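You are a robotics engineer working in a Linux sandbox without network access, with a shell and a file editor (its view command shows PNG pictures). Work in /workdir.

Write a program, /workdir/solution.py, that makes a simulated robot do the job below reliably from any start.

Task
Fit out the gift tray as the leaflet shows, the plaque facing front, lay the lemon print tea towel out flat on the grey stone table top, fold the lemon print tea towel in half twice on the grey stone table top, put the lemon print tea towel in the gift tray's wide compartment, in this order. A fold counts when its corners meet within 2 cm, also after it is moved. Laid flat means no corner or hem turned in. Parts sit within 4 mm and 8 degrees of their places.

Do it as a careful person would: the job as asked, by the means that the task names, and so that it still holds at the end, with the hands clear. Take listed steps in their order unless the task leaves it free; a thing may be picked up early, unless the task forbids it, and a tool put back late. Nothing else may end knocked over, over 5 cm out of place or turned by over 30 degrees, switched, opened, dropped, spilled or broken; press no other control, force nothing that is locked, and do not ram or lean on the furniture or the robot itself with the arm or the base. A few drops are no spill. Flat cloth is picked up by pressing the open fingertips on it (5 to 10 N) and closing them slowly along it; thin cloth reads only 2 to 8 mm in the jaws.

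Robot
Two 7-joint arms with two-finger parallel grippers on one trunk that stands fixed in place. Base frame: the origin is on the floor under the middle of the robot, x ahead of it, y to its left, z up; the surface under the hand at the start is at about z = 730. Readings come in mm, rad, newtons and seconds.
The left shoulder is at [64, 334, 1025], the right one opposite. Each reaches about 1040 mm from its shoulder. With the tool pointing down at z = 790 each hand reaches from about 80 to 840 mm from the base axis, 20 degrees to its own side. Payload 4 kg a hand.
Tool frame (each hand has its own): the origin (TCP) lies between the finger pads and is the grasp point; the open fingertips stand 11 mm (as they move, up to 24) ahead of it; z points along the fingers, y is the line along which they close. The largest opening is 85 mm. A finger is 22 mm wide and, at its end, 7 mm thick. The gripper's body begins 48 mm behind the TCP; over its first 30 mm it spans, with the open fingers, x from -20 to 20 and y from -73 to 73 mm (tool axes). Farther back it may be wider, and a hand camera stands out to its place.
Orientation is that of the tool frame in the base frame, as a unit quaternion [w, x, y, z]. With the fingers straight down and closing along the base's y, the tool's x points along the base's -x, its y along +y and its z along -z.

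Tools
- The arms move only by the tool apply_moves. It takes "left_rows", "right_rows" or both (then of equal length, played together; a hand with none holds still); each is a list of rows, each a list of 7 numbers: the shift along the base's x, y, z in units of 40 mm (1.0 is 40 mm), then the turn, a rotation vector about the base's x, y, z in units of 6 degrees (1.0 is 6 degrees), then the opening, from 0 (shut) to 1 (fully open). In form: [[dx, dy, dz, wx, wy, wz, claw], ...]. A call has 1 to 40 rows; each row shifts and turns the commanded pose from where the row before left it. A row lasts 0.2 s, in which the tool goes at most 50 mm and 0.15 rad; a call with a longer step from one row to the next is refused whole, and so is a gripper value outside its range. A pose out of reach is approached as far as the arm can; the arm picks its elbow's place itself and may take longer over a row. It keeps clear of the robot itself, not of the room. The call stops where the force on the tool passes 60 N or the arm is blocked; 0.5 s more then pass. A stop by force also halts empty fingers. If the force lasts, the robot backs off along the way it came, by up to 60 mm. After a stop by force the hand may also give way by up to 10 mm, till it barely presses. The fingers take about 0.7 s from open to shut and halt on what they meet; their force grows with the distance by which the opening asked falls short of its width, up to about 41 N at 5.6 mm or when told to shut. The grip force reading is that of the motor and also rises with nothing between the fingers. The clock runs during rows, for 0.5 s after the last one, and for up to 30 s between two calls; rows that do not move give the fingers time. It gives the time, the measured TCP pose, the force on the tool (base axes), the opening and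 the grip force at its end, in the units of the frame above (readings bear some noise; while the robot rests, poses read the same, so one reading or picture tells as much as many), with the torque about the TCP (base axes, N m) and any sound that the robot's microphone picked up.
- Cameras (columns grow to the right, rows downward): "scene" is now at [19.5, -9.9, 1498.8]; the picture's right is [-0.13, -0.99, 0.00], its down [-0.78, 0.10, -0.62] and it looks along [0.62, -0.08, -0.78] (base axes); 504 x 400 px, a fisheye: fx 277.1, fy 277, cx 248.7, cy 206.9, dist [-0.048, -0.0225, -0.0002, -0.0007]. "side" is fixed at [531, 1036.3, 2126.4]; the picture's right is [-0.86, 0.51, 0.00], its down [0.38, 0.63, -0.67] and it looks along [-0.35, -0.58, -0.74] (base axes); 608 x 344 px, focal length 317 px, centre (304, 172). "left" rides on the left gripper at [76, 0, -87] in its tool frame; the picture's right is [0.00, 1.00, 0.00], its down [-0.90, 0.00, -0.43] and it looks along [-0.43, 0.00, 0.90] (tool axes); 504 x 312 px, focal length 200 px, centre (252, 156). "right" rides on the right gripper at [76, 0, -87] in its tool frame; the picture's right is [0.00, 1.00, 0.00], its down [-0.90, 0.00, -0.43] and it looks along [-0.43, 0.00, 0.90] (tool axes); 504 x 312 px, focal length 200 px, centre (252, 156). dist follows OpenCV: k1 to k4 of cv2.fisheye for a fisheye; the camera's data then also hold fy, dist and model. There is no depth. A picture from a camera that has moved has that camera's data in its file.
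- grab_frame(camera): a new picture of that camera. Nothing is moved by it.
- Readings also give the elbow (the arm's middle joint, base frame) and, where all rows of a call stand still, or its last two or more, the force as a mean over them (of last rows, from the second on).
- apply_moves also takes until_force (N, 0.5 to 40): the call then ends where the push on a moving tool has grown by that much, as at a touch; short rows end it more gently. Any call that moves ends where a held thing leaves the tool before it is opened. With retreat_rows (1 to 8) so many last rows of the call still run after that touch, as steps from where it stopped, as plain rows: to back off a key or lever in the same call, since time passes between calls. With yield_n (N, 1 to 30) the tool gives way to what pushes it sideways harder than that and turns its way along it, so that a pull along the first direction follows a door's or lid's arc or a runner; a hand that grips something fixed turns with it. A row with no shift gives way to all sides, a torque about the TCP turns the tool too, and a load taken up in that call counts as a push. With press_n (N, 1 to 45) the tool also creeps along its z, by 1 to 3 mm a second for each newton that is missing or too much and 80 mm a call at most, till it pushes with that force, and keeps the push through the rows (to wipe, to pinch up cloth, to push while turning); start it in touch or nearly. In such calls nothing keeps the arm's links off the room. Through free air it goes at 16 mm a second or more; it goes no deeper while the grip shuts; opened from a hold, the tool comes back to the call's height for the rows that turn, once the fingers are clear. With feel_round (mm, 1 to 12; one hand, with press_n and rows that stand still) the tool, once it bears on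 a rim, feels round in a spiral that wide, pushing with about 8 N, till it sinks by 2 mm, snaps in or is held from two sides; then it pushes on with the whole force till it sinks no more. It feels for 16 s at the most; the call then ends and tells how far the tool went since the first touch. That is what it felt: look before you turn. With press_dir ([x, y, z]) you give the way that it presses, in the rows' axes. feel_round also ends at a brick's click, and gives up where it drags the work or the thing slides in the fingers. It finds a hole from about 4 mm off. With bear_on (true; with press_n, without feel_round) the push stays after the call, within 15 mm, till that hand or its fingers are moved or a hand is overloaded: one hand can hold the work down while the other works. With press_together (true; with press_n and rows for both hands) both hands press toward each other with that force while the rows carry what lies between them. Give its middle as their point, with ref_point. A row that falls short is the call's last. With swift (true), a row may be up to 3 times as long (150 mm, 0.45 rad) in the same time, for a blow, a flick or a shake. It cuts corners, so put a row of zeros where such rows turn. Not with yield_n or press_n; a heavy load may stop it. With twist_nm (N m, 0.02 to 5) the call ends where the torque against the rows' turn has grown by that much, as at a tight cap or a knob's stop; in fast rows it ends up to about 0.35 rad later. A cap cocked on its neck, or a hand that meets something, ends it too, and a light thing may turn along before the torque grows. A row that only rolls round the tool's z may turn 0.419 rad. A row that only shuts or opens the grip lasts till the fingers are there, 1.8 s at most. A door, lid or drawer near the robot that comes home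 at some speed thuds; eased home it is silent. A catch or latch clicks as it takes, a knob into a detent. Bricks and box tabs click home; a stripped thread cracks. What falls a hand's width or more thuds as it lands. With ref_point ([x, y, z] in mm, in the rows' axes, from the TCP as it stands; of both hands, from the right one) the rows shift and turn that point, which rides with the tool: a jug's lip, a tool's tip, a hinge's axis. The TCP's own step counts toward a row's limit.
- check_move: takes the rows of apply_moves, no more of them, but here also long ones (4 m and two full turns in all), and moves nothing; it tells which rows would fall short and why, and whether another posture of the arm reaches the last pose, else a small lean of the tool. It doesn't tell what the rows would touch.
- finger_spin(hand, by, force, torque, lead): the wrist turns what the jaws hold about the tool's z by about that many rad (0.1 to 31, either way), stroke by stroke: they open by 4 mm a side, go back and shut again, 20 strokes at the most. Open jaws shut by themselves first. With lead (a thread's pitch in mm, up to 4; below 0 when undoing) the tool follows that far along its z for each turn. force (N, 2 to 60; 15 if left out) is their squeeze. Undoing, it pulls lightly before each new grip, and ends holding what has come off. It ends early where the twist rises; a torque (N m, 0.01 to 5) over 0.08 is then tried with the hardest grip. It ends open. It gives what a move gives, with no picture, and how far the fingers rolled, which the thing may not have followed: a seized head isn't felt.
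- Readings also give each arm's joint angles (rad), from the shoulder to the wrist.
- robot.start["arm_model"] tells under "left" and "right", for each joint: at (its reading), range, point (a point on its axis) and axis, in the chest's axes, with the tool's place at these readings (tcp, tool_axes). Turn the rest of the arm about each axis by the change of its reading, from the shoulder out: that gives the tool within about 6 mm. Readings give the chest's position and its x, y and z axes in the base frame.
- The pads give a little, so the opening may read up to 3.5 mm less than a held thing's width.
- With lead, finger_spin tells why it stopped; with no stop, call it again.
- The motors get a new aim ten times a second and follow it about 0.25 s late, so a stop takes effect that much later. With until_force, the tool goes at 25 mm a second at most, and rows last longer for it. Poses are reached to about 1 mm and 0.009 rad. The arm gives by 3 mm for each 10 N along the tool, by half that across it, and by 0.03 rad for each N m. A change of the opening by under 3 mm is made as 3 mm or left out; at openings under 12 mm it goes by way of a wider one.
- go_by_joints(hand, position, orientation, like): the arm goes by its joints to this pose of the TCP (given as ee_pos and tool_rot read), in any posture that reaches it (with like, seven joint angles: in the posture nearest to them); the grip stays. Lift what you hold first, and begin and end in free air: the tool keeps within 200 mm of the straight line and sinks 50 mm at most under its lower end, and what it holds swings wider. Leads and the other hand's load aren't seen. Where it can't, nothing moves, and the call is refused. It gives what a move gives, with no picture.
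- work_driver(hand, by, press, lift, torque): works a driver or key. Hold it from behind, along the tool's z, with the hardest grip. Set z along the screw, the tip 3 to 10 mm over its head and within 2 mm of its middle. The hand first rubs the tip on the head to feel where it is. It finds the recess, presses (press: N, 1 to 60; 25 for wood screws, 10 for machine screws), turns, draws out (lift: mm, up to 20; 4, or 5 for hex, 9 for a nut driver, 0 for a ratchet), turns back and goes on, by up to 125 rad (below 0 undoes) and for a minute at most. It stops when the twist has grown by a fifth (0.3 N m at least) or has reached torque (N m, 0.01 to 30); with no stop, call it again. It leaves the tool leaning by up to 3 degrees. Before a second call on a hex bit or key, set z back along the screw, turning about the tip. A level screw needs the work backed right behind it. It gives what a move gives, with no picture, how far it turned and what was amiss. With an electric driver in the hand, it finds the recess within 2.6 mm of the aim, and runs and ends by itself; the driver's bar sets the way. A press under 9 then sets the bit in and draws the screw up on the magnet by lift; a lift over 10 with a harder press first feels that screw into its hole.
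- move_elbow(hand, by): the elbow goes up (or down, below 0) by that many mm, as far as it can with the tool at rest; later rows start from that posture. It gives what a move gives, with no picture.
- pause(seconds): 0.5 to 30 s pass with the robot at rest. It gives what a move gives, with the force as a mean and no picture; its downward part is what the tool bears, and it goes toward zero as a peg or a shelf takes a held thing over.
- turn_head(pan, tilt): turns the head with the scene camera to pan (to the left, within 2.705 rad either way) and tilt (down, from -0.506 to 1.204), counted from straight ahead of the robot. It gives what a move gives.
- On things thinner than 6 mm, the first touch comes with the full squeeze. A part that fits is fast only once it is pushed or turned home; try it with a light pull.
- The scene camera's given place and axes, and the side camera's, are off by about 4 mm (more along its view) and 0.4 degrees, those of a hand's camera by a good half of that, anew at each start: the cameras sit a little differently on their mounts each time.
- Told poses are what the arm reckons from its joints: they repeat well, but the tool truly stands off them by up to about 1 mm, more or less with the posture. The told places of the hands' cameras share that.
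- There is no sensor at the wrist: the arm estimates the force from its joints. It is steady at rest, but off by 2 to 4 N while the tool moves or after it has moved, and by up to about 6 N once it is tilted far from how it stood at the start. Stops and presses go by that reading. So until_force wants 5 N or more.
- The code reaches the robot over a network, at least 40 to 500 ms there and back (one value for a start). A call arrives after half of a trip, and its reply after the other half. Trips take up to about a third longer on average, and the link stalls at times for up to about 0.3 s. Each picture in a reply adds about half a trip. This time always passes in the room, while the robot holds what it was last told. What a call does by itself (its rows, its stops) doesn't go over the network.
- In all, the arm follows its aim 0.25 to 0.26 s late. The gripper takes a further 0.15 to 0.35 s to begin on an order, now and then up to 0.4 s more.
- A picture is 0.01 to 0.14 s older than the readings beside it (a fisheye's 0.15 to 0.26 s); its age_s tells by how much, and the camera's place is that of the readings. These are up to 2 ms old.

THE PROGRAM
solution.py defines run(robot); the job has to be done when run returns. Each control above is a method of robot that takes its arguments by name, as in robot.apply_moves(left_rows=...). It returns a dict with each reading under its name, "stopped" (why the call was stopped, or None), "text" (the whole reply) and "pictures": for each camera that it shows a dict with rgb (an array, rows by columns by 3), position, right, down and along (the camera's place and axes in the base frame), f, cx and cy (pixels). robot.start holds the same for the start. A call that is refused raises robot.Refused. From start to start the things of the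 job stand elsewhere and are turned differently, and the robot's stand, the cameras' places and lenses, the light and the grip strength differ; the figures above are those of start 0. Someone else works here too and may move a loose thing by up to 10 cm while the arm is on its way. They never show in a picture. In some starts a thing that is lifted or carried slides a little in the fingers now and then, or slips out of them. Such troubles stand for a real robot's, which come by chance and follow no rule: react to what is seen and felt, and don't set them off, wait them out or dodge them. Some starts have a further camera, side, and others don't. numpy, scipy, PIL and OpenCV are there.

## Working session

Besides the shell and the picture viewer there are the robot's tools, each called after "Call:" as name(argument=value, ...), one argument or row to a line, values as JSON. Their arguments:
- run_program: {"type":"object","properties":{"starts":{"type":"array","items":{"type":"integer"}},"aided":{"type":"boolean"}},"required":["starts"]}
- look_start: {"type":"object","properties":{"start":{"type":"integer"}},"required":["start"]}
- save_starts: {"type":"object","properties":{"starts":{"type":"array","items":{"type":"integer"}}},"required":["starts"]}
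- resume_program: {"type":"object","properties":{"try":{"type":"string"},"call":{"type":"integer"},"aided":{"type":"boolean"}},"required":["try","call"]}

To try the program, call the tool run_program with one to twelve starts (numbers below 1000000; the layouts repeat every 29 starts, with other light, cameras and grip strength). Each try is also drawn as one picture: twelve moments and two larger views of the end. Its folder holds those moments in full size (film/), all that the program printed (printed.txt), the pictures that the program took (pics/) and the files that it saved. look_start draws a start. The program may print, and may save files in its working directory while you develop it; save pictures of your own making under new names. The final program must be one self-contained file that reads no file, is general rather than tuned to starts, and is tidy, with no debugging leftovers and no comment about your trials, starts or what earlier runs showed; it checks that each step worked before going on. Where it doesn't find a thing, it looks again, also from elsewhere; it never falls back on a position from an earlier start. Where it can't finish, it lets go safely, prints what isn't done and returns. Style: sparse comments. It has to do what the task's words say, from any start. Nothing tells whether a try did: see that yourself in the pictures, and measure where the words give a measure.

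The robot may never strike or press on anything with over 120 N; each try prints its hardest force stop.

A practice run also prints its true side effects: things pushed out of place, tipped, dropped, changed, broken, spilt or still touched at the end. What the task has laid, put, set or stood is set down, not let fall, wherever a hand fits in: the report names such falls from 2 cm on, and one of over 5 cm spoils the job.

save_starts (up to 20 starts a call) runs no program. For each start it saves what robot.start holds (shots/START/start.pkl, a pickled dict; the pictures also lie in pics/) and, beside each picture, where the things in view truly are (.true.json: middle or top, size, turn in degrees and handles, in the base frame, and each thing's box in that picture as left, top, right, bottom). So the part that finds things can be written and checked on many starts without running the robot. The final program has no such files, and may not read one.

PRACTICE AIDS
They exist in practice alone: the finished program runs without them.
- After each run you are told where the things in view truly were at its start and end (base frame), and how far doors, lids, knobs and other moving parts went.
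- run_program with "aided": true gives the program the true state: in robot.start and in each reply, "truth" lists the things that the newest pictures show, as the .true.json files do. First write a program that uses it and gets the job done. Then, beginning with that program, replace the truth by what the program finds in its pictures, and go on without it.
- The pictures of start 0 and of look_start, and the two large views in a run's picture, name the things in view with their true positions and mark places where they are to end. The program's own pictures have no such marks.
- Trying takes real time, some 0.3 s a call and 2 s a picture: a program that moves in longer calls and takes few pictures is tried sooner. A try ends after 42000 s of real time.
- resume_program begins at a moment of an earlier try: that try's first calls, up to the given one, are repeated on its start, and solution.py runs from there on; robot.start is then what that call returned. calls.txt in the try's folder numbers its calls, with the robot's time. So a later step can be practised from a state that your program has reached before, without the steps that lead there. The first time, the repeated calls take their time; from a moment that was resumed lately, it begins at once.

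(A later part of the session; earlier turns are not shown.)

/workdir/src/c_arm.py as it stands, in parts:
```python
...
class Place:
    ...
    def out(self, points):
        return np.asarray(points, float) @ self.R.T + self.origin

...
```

```bash
cd /workdir && python - <<'E'
import pickle,glob,numpy as np
n=0; out=[]
for d in sorted(glob.glob('runs/02[2-9]*')+glob.glob('runs/03*')):
    try: L=pickle.load(open(d+'/log.pkl','rb'))
    except Exception: continue
    L=[e for e in L if e[0]=='apply_moves']
    for i,e in enumerate(L[:-2]):
        for h in ('left','right'):
            r=e[1].get(h+'_rows')
            if r and 'press_n' in e[1] and r[-1][6]==0 and r[0][6]>.2:
                n+=1; f=e[2][h+'_grasp_force']
                if f<36: out.append('%.1f:'%(min(x[6] for x in r if x[6]>0)*85)+'>'.join('%.1f/%.0f'%(q[2][h+'_gripper_width'],q[2][h+'_grasp_force']) for q in L[i:i+3]))
print(n,len(out),' '.join(out))
E
```

```text
315 241 4.7:4.0/12>3.2/9>2.9/9 4.6:4.0/4>2.9/39>2.9/39 4.6:2.9/8>2.9/8>2.9/9 4.6:4.0/10>3.2/6>3.2/6 4.6:4.3/9>3.2/4>3.2/4 4.6:2.3/9>2.3/8>2.3/8 4.5:2.9/6>2.9/6>2.9/6 4.5:2.9/5>2.9/6>2.9/6 4.6:4.3/5>4.3/5>4.9/7 4.7:7.6/19>7.6/18>7.6/18 4.7:5.9/12>2.3/39>2.3/39 4.7:6.3/9>5.1/24>5.1/24 4.6:11.7/20>3.9/2>3.9/3 4.6:2.7/4>2.1/2>4.5/8 4.6:2.7/5>2.7/5>2.7/5 4.6:3.6/5>3.3/4>2.7/3 4.6:6.3/11>2.4/24>2.4/24 4.7:3.3/6>3.3/5>3.3/5 4.6:0.0/0>46.5/0>46.5/0 4.8:3.3/4>2.7/4>2.7/4 4.6:2.7/8>2.7/8>2.7/8 4.6:3.3/3>3.3/3>3.3/3 4.5:2.4/24>2.4/24>2.4/24 4.5:3.3/5>2.7/5>2.7/5 4.6:4.0/30>3.6/31>3.6/30 4.6:2.3/30>2.3/30>2.3/30 4.6:1.7/6>0.0/0>85.1/0 4.6:2.6/4>2.6/3>2.6/4 4.6:4.3/30>4.0/30>4.0/30 4.6:2.0/4>0.3/0>85.1/0 4.6:6.8/17>2.5/39>2.5/39 4.6:2.9/7>2.9/6>3.2/9 4.6:0.0/2>46.0/0>46.0/0 4.6:1.1/13>46.0/0>46.0/0 4.6:2.9/16>2.9/16>2.9/16 4.6:4.0/11>2.9/7>3.2/8 4.6:2.9/6>2.9/6>2.5/6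 4.6:3.6/4>2.5/39>2.5/39 4.6:5.1/24>4.8/24>5.5/26 4.6:3.8/8>3.5/6>3.5/6 4.6:4.8/5>3.2/38>3.2/38 4.6:2.9/4>2.6/38>2.6/38 4.8:2.6/13>2.6/13>2.6/14 4.7:6.0/8>0.0/31>0.0/31 4.7:3.9/12>2.7/7>2.7/7 4.6:3.9/11>3.6/11>3.6/11 4.6:3.3/4>2.4/38>2.4/38 4.6:2.7/10>2.7/9>2.7/9 4.6:5.2/9>4.8/8>4.8/8 4.6:4.4/4>2.4/41>2.4/41 4.6:0.0/2>46.0/0>46.0/0 4.7:4.1/30>3.7/30>3.7/30 4.6:3.3/10>3.3/10>3.3/9 4.6:5.2/6>4.8/5>4.1/30 4.6:3.7/30>3.3/30>3.3/30 4.6:3.3/4>3.0/4>3.0/4 4.6:4.8/3>2.2/30>2.2/30 4.6:2.2/7>2.2/6>2.2/7 4.7:4.8/9>3.9/6>3.9/6 4.6:3.7/33>3.7/33>3.7/33 4.6:2.3/9>2.3/8>2.3/9 4.6:3.2/6>2.8/5>2.8/5 4.6:2.8/9>2.8/9>2.8/8 4.6:5.3/7>2.8/32>2.8/33 4.6:2.8/7>2.8/7>2.8/8 4.6:2.8/4>2.8/4>2.8/5 4.6:0.0/26>46.0/0>46.0/0 4.8:4.8/4>3.2/32>2.8/33 4.6:3.2/4>2.1/32>2.1/33 4.6:3.1/34>3.1/34>3.1/33 4.6:5.6/6>2.5/34>2.5/34 4.6:0.0/27>45.9/0>45.9/0 4.8:2.5/34>2.5/34>2.5/34 4.6:2.8/34>2.8/34>2.8/34 4.6:1.6/34>1.6/34>1.6/34 4.6:1.9/34>1.9/34>1.9/34 4.6:2.5/34>2.5/34>2.5/34 4.5:2.5/33>2.5/34>2.5/34 4.5:3.1/4>2.5/34>2.5/34 4.6:6.8/10>4.3/34>5.9/34 4.6:2.5/34>2.5/34>2.5/34 4.7:3.2/10>2.9/8>2.6/7 4.6:0.0/34>46.1/0>46.1/0 4.6:2.6/13>2.6/13>2.6/13 4.6:3.8/6>2.9/42>2.9/42 4.6:1.6/4>1.3/2>0.6/0 4.6:5.6/5>3.1/40>3.1/40 4.6:2.8/9>2.8/10>2.8/10 4.6:0.0/2>45.9/0>45.9/0 4.8:2.8/6>2.8/6>2.8/5 4.6:2.8/14>2.8/15>2.8/15 4.6:7.6/34>7.6/33>7.6/33 4.6:2.5/15>2.5/15>2.5/15 4.5:2.8/6>2.8/6>2.8/6 4.8:4.0/7>3.2/4>3.2/5 4.8:3.2/17>3.2/17>3.2/17 4.8:3.2/11>3.2/10>3.2/11 4.8:6.0/4>2.8/37>2.8/38 4.5:3.2/4>2.8/4>2.8/4 4.5:6.0/12>6.0/11>6.4/13 4.6:2.8/7>46.4/1>46.4/0 4.6:11.2/36>11.2/36>11.2/35 4.7:4.4/6>4.0/5>4.0/4 4.7:5.6/27>4.0/38>4.0/38 4.7:5.6/6>3.6/38>3.6/38 4.8:6.2/4>3.5/27>3.5/27 4.8:2.3/26>2.3/27>2.3/27 4.8:2.3/26>2.0/27>2.0/27 4.8:4.7/4>4.7/3>3.9/1 4.8:2.3/27>2.3/27>2.3/27 4.8:6.6/3>0.0/16>0.0/16 4.8:2.0/27>1.2/26>1.2/26 4.8:9.8/22>3.5/6>3.5/6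 4.8:5.9/3>3.1/27>3.1/27 4.8:5.1/3>2.3/27>2.3/27 4.8:5.1/4>2.3/27>2.3/26 4.8:2.7/27>2.7/27>2.7/27 4.8:2.3/27>2.3/27>2.3/27 4.5:2.3/27>2.3/26>2.3/27 4.5:2.3/27>2.3/27>2.3/27 4.6:2.3/27>46.0/0>46.0/0 4.6:4.7/2>4.7/3>4.7/2 4.6:5.9/6>3.1/27>3.1/27 4.6:6.2/4>2.7/27>2.7/27 4.6:9.4/26>9.0/24>9.0/24 4.8:7.2/6>3.6/21>3.6/21 4.8:6.0/16>2.4/7>2.4/8 4.8:2.8/7>2.8/7>2.8/6 4.8:7.6/6>7.2/5>6.8/4 4.8:2.4/21>2.4/21>2.4/21 4.8:5.2/2>2.4/20>2.4/21 4.8:6.8/4>2.8/21>2.8/21 4.8:2.4/21>2.4/21>2.4/21 4.8:2.4/20>2.4/21>2.4/20 4.8:2.4/21>2.4/21>2.4/21 4.8:2.4/21>2.4/21>2.4/20 4.8:6.0/2>2.4/21>2.4/21 4.8:5.6/3>5.6/4>4.8/2 4.8:2.4/20>2.4/20>2.8/20 4.5:2.8/8>2.8/8>2.8/7 4.5:2.4/21>2.4/21>2.4/21 4.6:3.6/21>3.6/20>3.6/20 4.6:4.8/21>4.4/21>4.8/21 4.8:3.5/18>3.2/17>3.2/16 4.8:7.0/17>4.5/6>4.5/6 4.8:4.8/7>3.6/3>3.6/3 4.8:4.0/9>3.2/8>3.2/8 4.8:3.2/6>2.8/5>3.2/5 4.8:9.6/28>9.2/28>8.4/25 4.8:2.4/28>2.4/28>2.4/27 4.8:2.8/8>2.8/9>2.8/9 4.8:2.4/8>2.4/8>2.4/8 4.8:2.8/4>2.8/4>2.8/4 4.8:4.8/5>3.2/28>3.2/28 4.8:2.8/6>2.8/7>2.8/7 4.8:2.8/7>2.4/6>2.4/7 4.8:2.8/6>2.8/5>2.8/5 4.8:2.8/4>2.8/4>3.6/7 4.5:2.8/13>2.8/14>2.8/13 4.5:3.2/6>2.8/5>3.2/5 4.6:4.4/8>4.4/9>4.4/8 4.6:3.2/7>74.8/1>74.4/0 4.6:3.2/3>46.0/0>46.0/0 4.7:3.2/12>85.2/0>85.2/0 4.6:3.2/12>60.8/1>60.4/0 4.7:3.2/28>66.4/0>66.4/0 4.7:10.0/27>4.8/28>4.8/28 4.7:3.2/28>66.4/0>66.4/0 4.6:3.6/10>3.6/9>3.6/9 4.8:7.6/12>5.2/3>5.2/3 4.8:5.2/6>2.3/30>2.3/30 4.8:5.2/20>5.2/19>5.6/20 4.8:6.5/3>2.0/30>2.0/30 4.8:6.8/5>5.9/3>6.5/4 4.8:4.0/3>2.3/30>2.3/30 4.8:2.3/30>2.3/30>2.3/30 4.8:5.6/5>3.2/30>3.2/29 4.8:6.5/5>2.1/26>2.1/26 4.8:2.3/26>2.3/26>2.3/26 4.8:2.3/26>2.3/25>2.3/26 4.8:4.4/2>2.3/26>2.3/26 4.8:6.0/3>2.9/25>2.9/26 4.8:4.0/28>3.6/29>3.6/29 4.8:5.2/4>2.0/29>2.0/29 4.8:2.4/29>2.4/28>2.4/29 4.8:6.4/6>6.4/6>5.6/4 4.8:0.0/24>52.8/0>52.8/0 4.8:4.4/5>2.8/29>2.8/29 4.8:8.8/28>8.4/29>8.0/29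 4.8:5.2/5>3.2/28>3.2/29 4.8:5.3/7>4.8/5>4.8/5 4.8:8.8/29>3.6/31>3.6/30 4.8:4.4/30>4.1/30>4.8/31 4.8:5.3/5>4.8/4>4.8/4 4.8:13.6/28>4.4/31>4.1/31 4.8:4.1/7>3.6/5>3.6/6 4.8:6.0/8>4.8/31>4.8/30 4.8:8.0/11>6.5/6>6.0/6 4.8:9.2/31>6.5/22>3.2/31 4.8:4.8/5>3.6/42>4.0/43 4.8:6.0/8>6.0/7>5.6/5 4.8:4.8/5>3.2/43>3.2/43 4.8:8.4/20>5.2/6>4.4/23 4.5:2.8/7>2.8/7>2.8/7 4.6:3.6/4>3.6/5>4.0/5 4.7:6.0/8>2.4/43>2.4/43 4.7:4.8/5>3.2/43>3.2/42 4.8:4.8/5>2.8/43>2.8/42 4.8:4.4/10>3.6/7>3.6/7 4.8:6.4/7>3.6/43>3.6/43 4.8:4.4/4>2.4/43>2.4/43 4.8:2.8/6>2.8/6>2.8/7 4.8:11.3/31>10.7/30>10.7/29 4.8:11.6/34>6.7/17>6.7/17 4.8:2.3/36>2.0/36>2.0/36 4.8:8.1/5>2.3/31>2.3/31 4.8:3.5/36>3.5/37>3.5/36 4.8:6.7/12>2.0/36>2.0/36 4.8:2.3/11>2.3/11>2.3/11 4.8:5.2/8>4.9/6>4.1/35 4.8:4.1/14>4.1/14>3.5/13 4.8:3.5/6>3.5/6>3.5/7 4.8:3.5/7>3.5/6>3.5/6 4.8:2.9/5>2.9/5>3.5/7 4.5:2.9/5>2.9/5>2.9/4 4.5:3.2/4>3.2/3>3.2/3 4.6:13.9/30>13.9/30>13.9/30 4.6:3.2/36>74.8/2>74.5/0 4.6:3.2/5>55.7/0>55.7/0 4.6:6.1/12>6.1/12>6.1/12 4.6:2.9/6>55.7/1>55.7/0 4.7:2.9/8>65.5/0>65.5/0 2.3:4.4/29>4.4/29>4.8/31 2.3:2.4/13>2.4/12>2.4/13 3.8:2.0/24>2.0/24>2.0/24 4.2:6.0/25>6.0/26>6.4/27 4.2:4.8/11>4.8/11>4.0/41 4.2:6.0/22>6.0/22>6.8/26 4.3:5.6/27>5.2/26>5.2/26 4.4:5.6/7>5.6/7>5.6/7 4.4:4.0/4>3.2/42>2.8/42
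```

```bash
cd /workdir && ls && wc -l src/*.py && cat src/a_rig.py src/d_motion.py
```

```text
base0.py
build.py
cl.py
cloths.py
cm.py
cp.py
cz.py
dev.py
ed.py
exp_head.py
exp_towel.py
exp_tray.py
fake.py
hv.py
iktest.py
jt.py
keep
last.py
leaflets.pkl
lg.py
lg2.py
lib.py
lt.py
mont.py
old
out.txt
pics
pv.py
runs
shots
show.py
sim
solution.py
src
src_bak014
src_bak021
start0
summ.py
summ.txt
sv.py
t1.py
t10.py
t11.py
t12.py
t13.py
t14.py
t15.py
t16.py
t17.py
t2.py
t3.py
t4.py
t5.py
t6.py
t7.py
t8.py
t9.py
tc.py
tr.sh
truth.py
tv.py
v
x1.py
x2.py
x3.py
x4.py
x5.py
x6.py
x6h.py
   159 src/a_rig.py
    35 src/b_cam.py
   159 src/c_arm.py
   145 src/d_motion.py
   139 src/e_see.py
    94 src/f_fit.py
   203 src/g_scene.py
   232 src/h_parts.py
   231 src/i_fitter.py
    86 src/s_slide.py
   165 src/t_cloth.py
   271 src/u_towel.py
    92 src/v_fold.py
  2011 total
from contextlib import suppress
from itertools import product

import numpy as np
import cv2
from scipy import ndimage
from scipy.optimize import least_squares, minimize
from scipy.spatial.transform import Rotation

HANDS = ("left", "right")
JAW = 85.0
CAMERA_AT = np.array([76.0, 0.0, -87.0])
UP = np.array([0.0, 0.0, 1.0])


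class Trouble(Exception):
    pass


class Slipped(Trouble):
    pass


class Lost(Trouble):
    pass


def other(h):
    return HANDS[h == "left"]


def unit(v):
    v = np.asarray(v, float)
    return v / np.maximum(np.linalg.norm(v, axis=-1, keepdims=True), 1e-9)


def norm(v):
    return float(np.linalg.norm(v))


def wrap(a):
    return (a + 180.0) % 360.0 - 180.0


def heading(v):
    return float(np.degrees(np.arctan2(v[1], v[0])))


def direction(yaw):
    return np.array([np.cos(np.radians(yaw)), np.sin(np.radians(yaw)), 0.0])


def at(p, z):
    return np.array([p[0], p[1], z], float)


def turn(axis, degrees):
    return Rotation.from_rotvec(unit(axis) * np.radians(degrees)).as_matrix()


def rotvec(R):
    return Rotation.from_matrix(R).as_rotvec()


def tool(yaw, pitch=0.0, roll=0.0):
    """Fingers down, camera side toward yaw; pitch swings the fingertips toward the camera side."""
    down = np.diag([1.0, -1.0, -1.0])
    return turn(UP, yaw) @ turn([0, 1, 0], -pitch) @ turn([1, 0, 0], roll) @ down


class Rig:
    """The robot, with its newest readings and the poses that were last commanded."""

    def __init__(self, robot):
        self.robot = robot
        self.now = dict(robot.start)
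        self.aim = {h: self.pose(h) for h in HANDS}
        self.claw = {h: float(np.clip(self.width(h) / JAW, 0, 1)) for h in HANDS}

    def call(self, name, **args):
        reply = getattr(self.robot, name)(**args)
        self.now.update(reply)
        self.reply = reply
        return reply

    def pos(self, h):
        return np.array(self.now[h + "_ee_pos"], float)

    def rot(self, h):
        w, x, y, z = self.now[h + "_tool_rot"]
        return Rotation.from_quat([x, y, z, w]).as_matrix()

    def pose(self, h):
        return self.pos(h), self.rot(h)

    def width(self, h):
        return float(self.now[h + "_gripper_width"])

    def force(self, h):
        return np.array(self.now[h + "_contact_force"], float)

    def joints(self, h):
        return np.array(self.now[h + "_joint angles"], float)

    def play(self, tracks, **options):
        """Plays equally long lists of (position, rotation, claw), one entry a row."""
        n = len(next(iter(tracks.values())))
        for i in range(0, n, 40):
            rows = {}
            for h, track in tracks.items():
                p0, R0 = self.aim[h]
                rows[h + "_rows"] = []
                for p, R, claw in track[i:i + 40]:
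                    row = [*((p - p0) / 40), *(np.degrees(rotvec(R @ R0.T)) / 6), np.clip(claw, 0, 1)]
                    rows[h + "_rows"].append([round(float(v), 5) for v in row])
                    p0, R0 = p, R
                self.aim[h], self.claw[h] = (p0, R0), claw
            reply = self.call("apply_moves", **rows, **options)
            stopped, short = reply["stopped"], "out of reach" in reply["text"]
            if short and not all(self.there(h, *self.aim[h], 10, 5) for h in tracks):
                stopped = stopped or "out of reach"
            if stopped or short or "press_n" in options:
                for h in tracks:
                    self.aim[h] = self.pose(h)
            if stopped and "left the tool" in stopped:
                raise Slipped("a thing slips out of the fingers")
            if stopped:
                return stopped
        return None

    def move(self, goals, step=45.0, swing=8.0, **options):
        """Moves one or both hands through equally many waypoints (position, rotation[, claw])."""
        tracks = {h: [] for h in goals}
        last = {h: (*self.aim[h], self.claw[h]) for h in goals}
        for k in range(len(next(iter(goals.values())))):
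            legs, n = {}, 1
            for h, way in goals.items():
                p0, R0, c0 = last[h]
                p = p0 if way[k][0] is None else np.asarray(way[k][0], float)
                R = R0 if way[k][1] is None else way[k][1]
                c = way[k][2] if len(way[k]) > 2 else c0
                w = rotvec(R @ R0.T)
                n = max(n, int(np.ceil(norm(p - p0) / step)), int(np.ceil(np.degrees(norm(w)) / swing)))
                legs[h], last[h] = (p0, R0, p, w, c), (p, R, c)
            for h, (p0, R0, p, w, c) in legs.items():
                for t in np.arange(1, n + 1) / n:
                    tracks[h].append((p0 + t * (p - p0), Rotation.from_rotvec(t * w).as_matrix() @ R0, c))
        return self.play(tracks, **options)

    def go(self, h, p=None, R=None, claw=None, **options):
        return self.move({h: [(p, R, self.claw[h] if claw is None else claw)]}, **options)

    def grip(self, hands, opening, rows=1, **options):
        hands = [hands] if isinstance(hands, str) else hands
        return self.play({h: [(*self.aim[h], c) for c in np.linspace(self.claw[h], opening / JAW, rows + 1)[1:]]
                          for h in hands}, **options)

    def frame(self, camera):
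        return self.call("grab_frame", camera=camera)["pictures"][camera]


class Mover(Rig):
    """Moves that mind the arms' reach and the room."""

    def __init__(self, robot):
        super().__init__(robot)
        self.arm = {h: Arm(h, robot.start) for h in HANDS}
        self.table = None
        self.solids = {}
        self.load = {}

    def floor(self):
        return self.table.origin[2]

    def room(self, points, only=None):
        """How far these points of the table lie from the named things, or from all and the table's front edge."""
        gaps = [distance(points) for name in only or self.solids if name != "arm" for distance in self.solids.get(name, [])]
        return np.min(gaps + [self.table.into(points)[..., 0] + 1000 * bool(only)], axis=0)

    def clearance(self, h, p, R, opening, skip=(), load=None):
        points, radii = self.arm[h].balls(p, R, opening)
        if load is not None:
            points, radii = np.vstack([points, load @ R.T + p]), np.r_[radii, np.zeros(len(load))]
        gaps = [(distance(points) - radii).min() for name, group in self.solids.items() if name not in skip
                for distance in group]
        return min(gaps, default=100.0)

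    def apart(self, poses):
        (a, ra), (b, rb) = (self.arm[h].balls(*poses[h], 50) for h in HANDS)
        return float((np.linalg.norm(a[:, None] - b[None], axis=-1) - ra[:, None] - rb[None]).min())

    def cost(self, h, p, R, opening, skip=(), rises=(0,), room=12.0):
        """Infinite for a pose out of reach or in collision; small for an easy one with room around it."""
        strain = max(self.arm[h].strain(p + rise * UP, R) for rise in rises)
        if strain >= 1:
            return np.inf
        gap = min(self.clearance(h, p + rise * UP, R, opening, skip) for rise in rises)
        return np.inf if gap < 1 else strain ** 2 + 3 * max(0, 1 - gap / room) ** 2

    def there(self, h, p, R, mm=6.0, degrees=3.0):
        return norm(self.pos(h) - p) < mm and np.degrees(norm(rotvec(R @ self.rot(h).T))) < degrees

    def raise_elbow(self, h, slack=60.0):
        p, R = self.pose(h)
        top = self.arm[h].elbow(p - HAND_LENGTH * R[:, 2])
        elbow = np.array(self.now[h + "_elbow"])
        if norm(top - elbow) > slack:
            self.call("move_elbow", hand=h, by=float(max(top[2] - elbow[2], 0) + 10))

    def unwind(self, h):
        """Brings a wrist that has rolled over back to its usual side."""
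        joints = self.joints(h)
        if abs(joints[4]) < 1.9:
            return
        u, v, z = self.table.into(self.pos(h))
        self.aim[h] = self.pose(h)
        self.move({h: [(self.table.out([u, v, max(z, 200)]), None), (self.table.out([min(u, 300), max(v, -250), max(z, 200)]), None)]})
        p = self.table.out([200, 250 if h == "left" else -120, 300])
        R = tool(self.arm[h].azimuth(p))
        x, y, z, w = Rotation.from_matrix(R).as_quat()
        try:
            self.call("go_by_joints", hand=h, position=p.tolist(), orientation=[w, x, y, z], like=list(self.robot.start[h + "_joint angles"]))
        except self.robot.Refused:
            raise Trouble(f"the {h} wrist cannot be turned back") from None
        self.aim[h] = self.pose(h)

    def route(self, h, p, R, height):
        p0, R0 = self.aim[h]
        a, b = (at(p0, max(p0[2], height)), R0), (at(p, max(p[2], height)), R)
        fine, kept = self.arm[h].between(a, b) + [b], [a]
        for pose, (q, S) in zip(fine, fine[1:]):
            if norm(q - kept[-1][0]) > 44 or np.degrees(norm(rotvec(S @ kept[-1][1].T))) > 7.9:
                kept.append(pose)
        return [a] + [self.dodged(h, *pose) for pose in kept[1:]] + [b, (np.asarray(p, float), R)]

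    def dodged(self, h, p, R):
        """A pose on the way, shifted off the wall and the leaflet as far as is needed."""
        low = [name for name in self.solids if name not in ("room", "leaflet")]
        for shift in sorted(((u, v, 0) for u in range(-120, 61, 20) for v in range(0, 221, 20)), key=norm):
            q = p + self.table.R @ shift
            if self.clearance(h, q, R, JAW, low, self.load.get(h)) > 18 and (not any(shift) or self.arm[h].strain(q, R) < 1):
                return q, R
        return p, R

    def stages(self, h, way):
        """The elbow drifts sideways as the hand turns, so near a wall the way is cut into short stages."""
        stages, turned = [[]], 0.0
        for (_, before, *_), pose in zip(way[:1] + way, way):
            elbow = self.arm[h].elbow(pose[0] - HAND_LENGTH * pose[1][:, 2])
            turned += np.degrees(norm(rotvec(pose[1] @ before.T)))
            if turned > max(20, (self.room(elbow, ["room"]) - 60) / 1.5):
                stages, turned = stages + [[]], 0.0
            stages[-1].append(pose)
        return stages

    def travel(self, h, p, R, height=0.0, opening=None, step=45.0):
        """Goes to a pose by way of the given height."""
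        for attempt in range(3):
            self.unwind(h)
            claw = self.claw[h] if opening is None else opening / JAW
            way = [(q, S, claw) for q, S in self.route(h, p, R, height)]
            for k, stage in enumerate(self.stages(h, [way[0][:2]] + way[1:])):
                if k:
                    self.raise_elbow(h, 25)
                stopped = self.move({h: stage}, step=step)
                if stopped:
                    break
            if self.there(h, p, R):
                return self.raise_elbow(h, 25 if self.room(np.array(self.now[h + "_elbow"]), ["room"]) < 170 else 60)
            self.aim[h] = self.pose(h)
            back = unit(at(self.arm[h].shoulder + [420, 0, 0] - self.pos(h), 0))
            self.go(h, self.pos(h) + 25 * back + [0, 0, 20 if self.pos(h)[2] < 1000 else -20])
            self.raise_elbow(h)
        raise Trouble(f"the {h} hand does not get to {np.round(p)}")

    def touch(self, h, p, force=6.0):
        """Moves toward p till something is met; tells whether it was."""
        return bool(self.go(h, p, until_force=force))

    def view_pose(self, h, target, distance, yaws=None, pitch=15.0):
        """A pose whose camera has the target in the part of the picture that the fingers leave free."""
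        arm, best = self.arm[h], (np.inf, None)
        base = arm.azimuth(target)
        for rank, yaw in enumerate(base + np.arange(-150, 151, 30) if yaws is None else yaws):
            for extra in (0, -15, 15, 30, 45):
                R = tool(yaw, pitch + extra)
                p = target - distance * (R @ unit([-0.22, 0, 1])) - R @ CAMERA_AT
                cost = self.cost(h, p, R, JAW, room=35) + abs(extra) / 25
                cost += np.degrees(norm(rotvec(R @ self.aim[h][1].T))) / 250 if yaws is None else rank / 10
                best = min(best, (cost, (p, R)), key=lambda b: b[0])
        if best[1] is None:
            raise Trouble(f"no view of {np.round(target)} for the {h} hand")
        return best[1]

    def look(self, h, target, distance, yaws=None, pitch=15.0):
        p, R = self.view_pose(h, np.asarray(target, float), distance, yaws, pitch)
        self.travel(h, p, R, min(p[2], 880), None if h in self.load else JAW)
        return self.frame(h)

    def park(self, h, wide=20):
        arm = self.arm[h]
        u, v, z = self.table.into(at(arm.shoulder + 420 * direction(wide if h == "left" else -wide), 1080))
        p = self.table.out([u, max(v, -440), z])
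        self.travel(h, p, tool(arm.azimuth(p)), 880)
```

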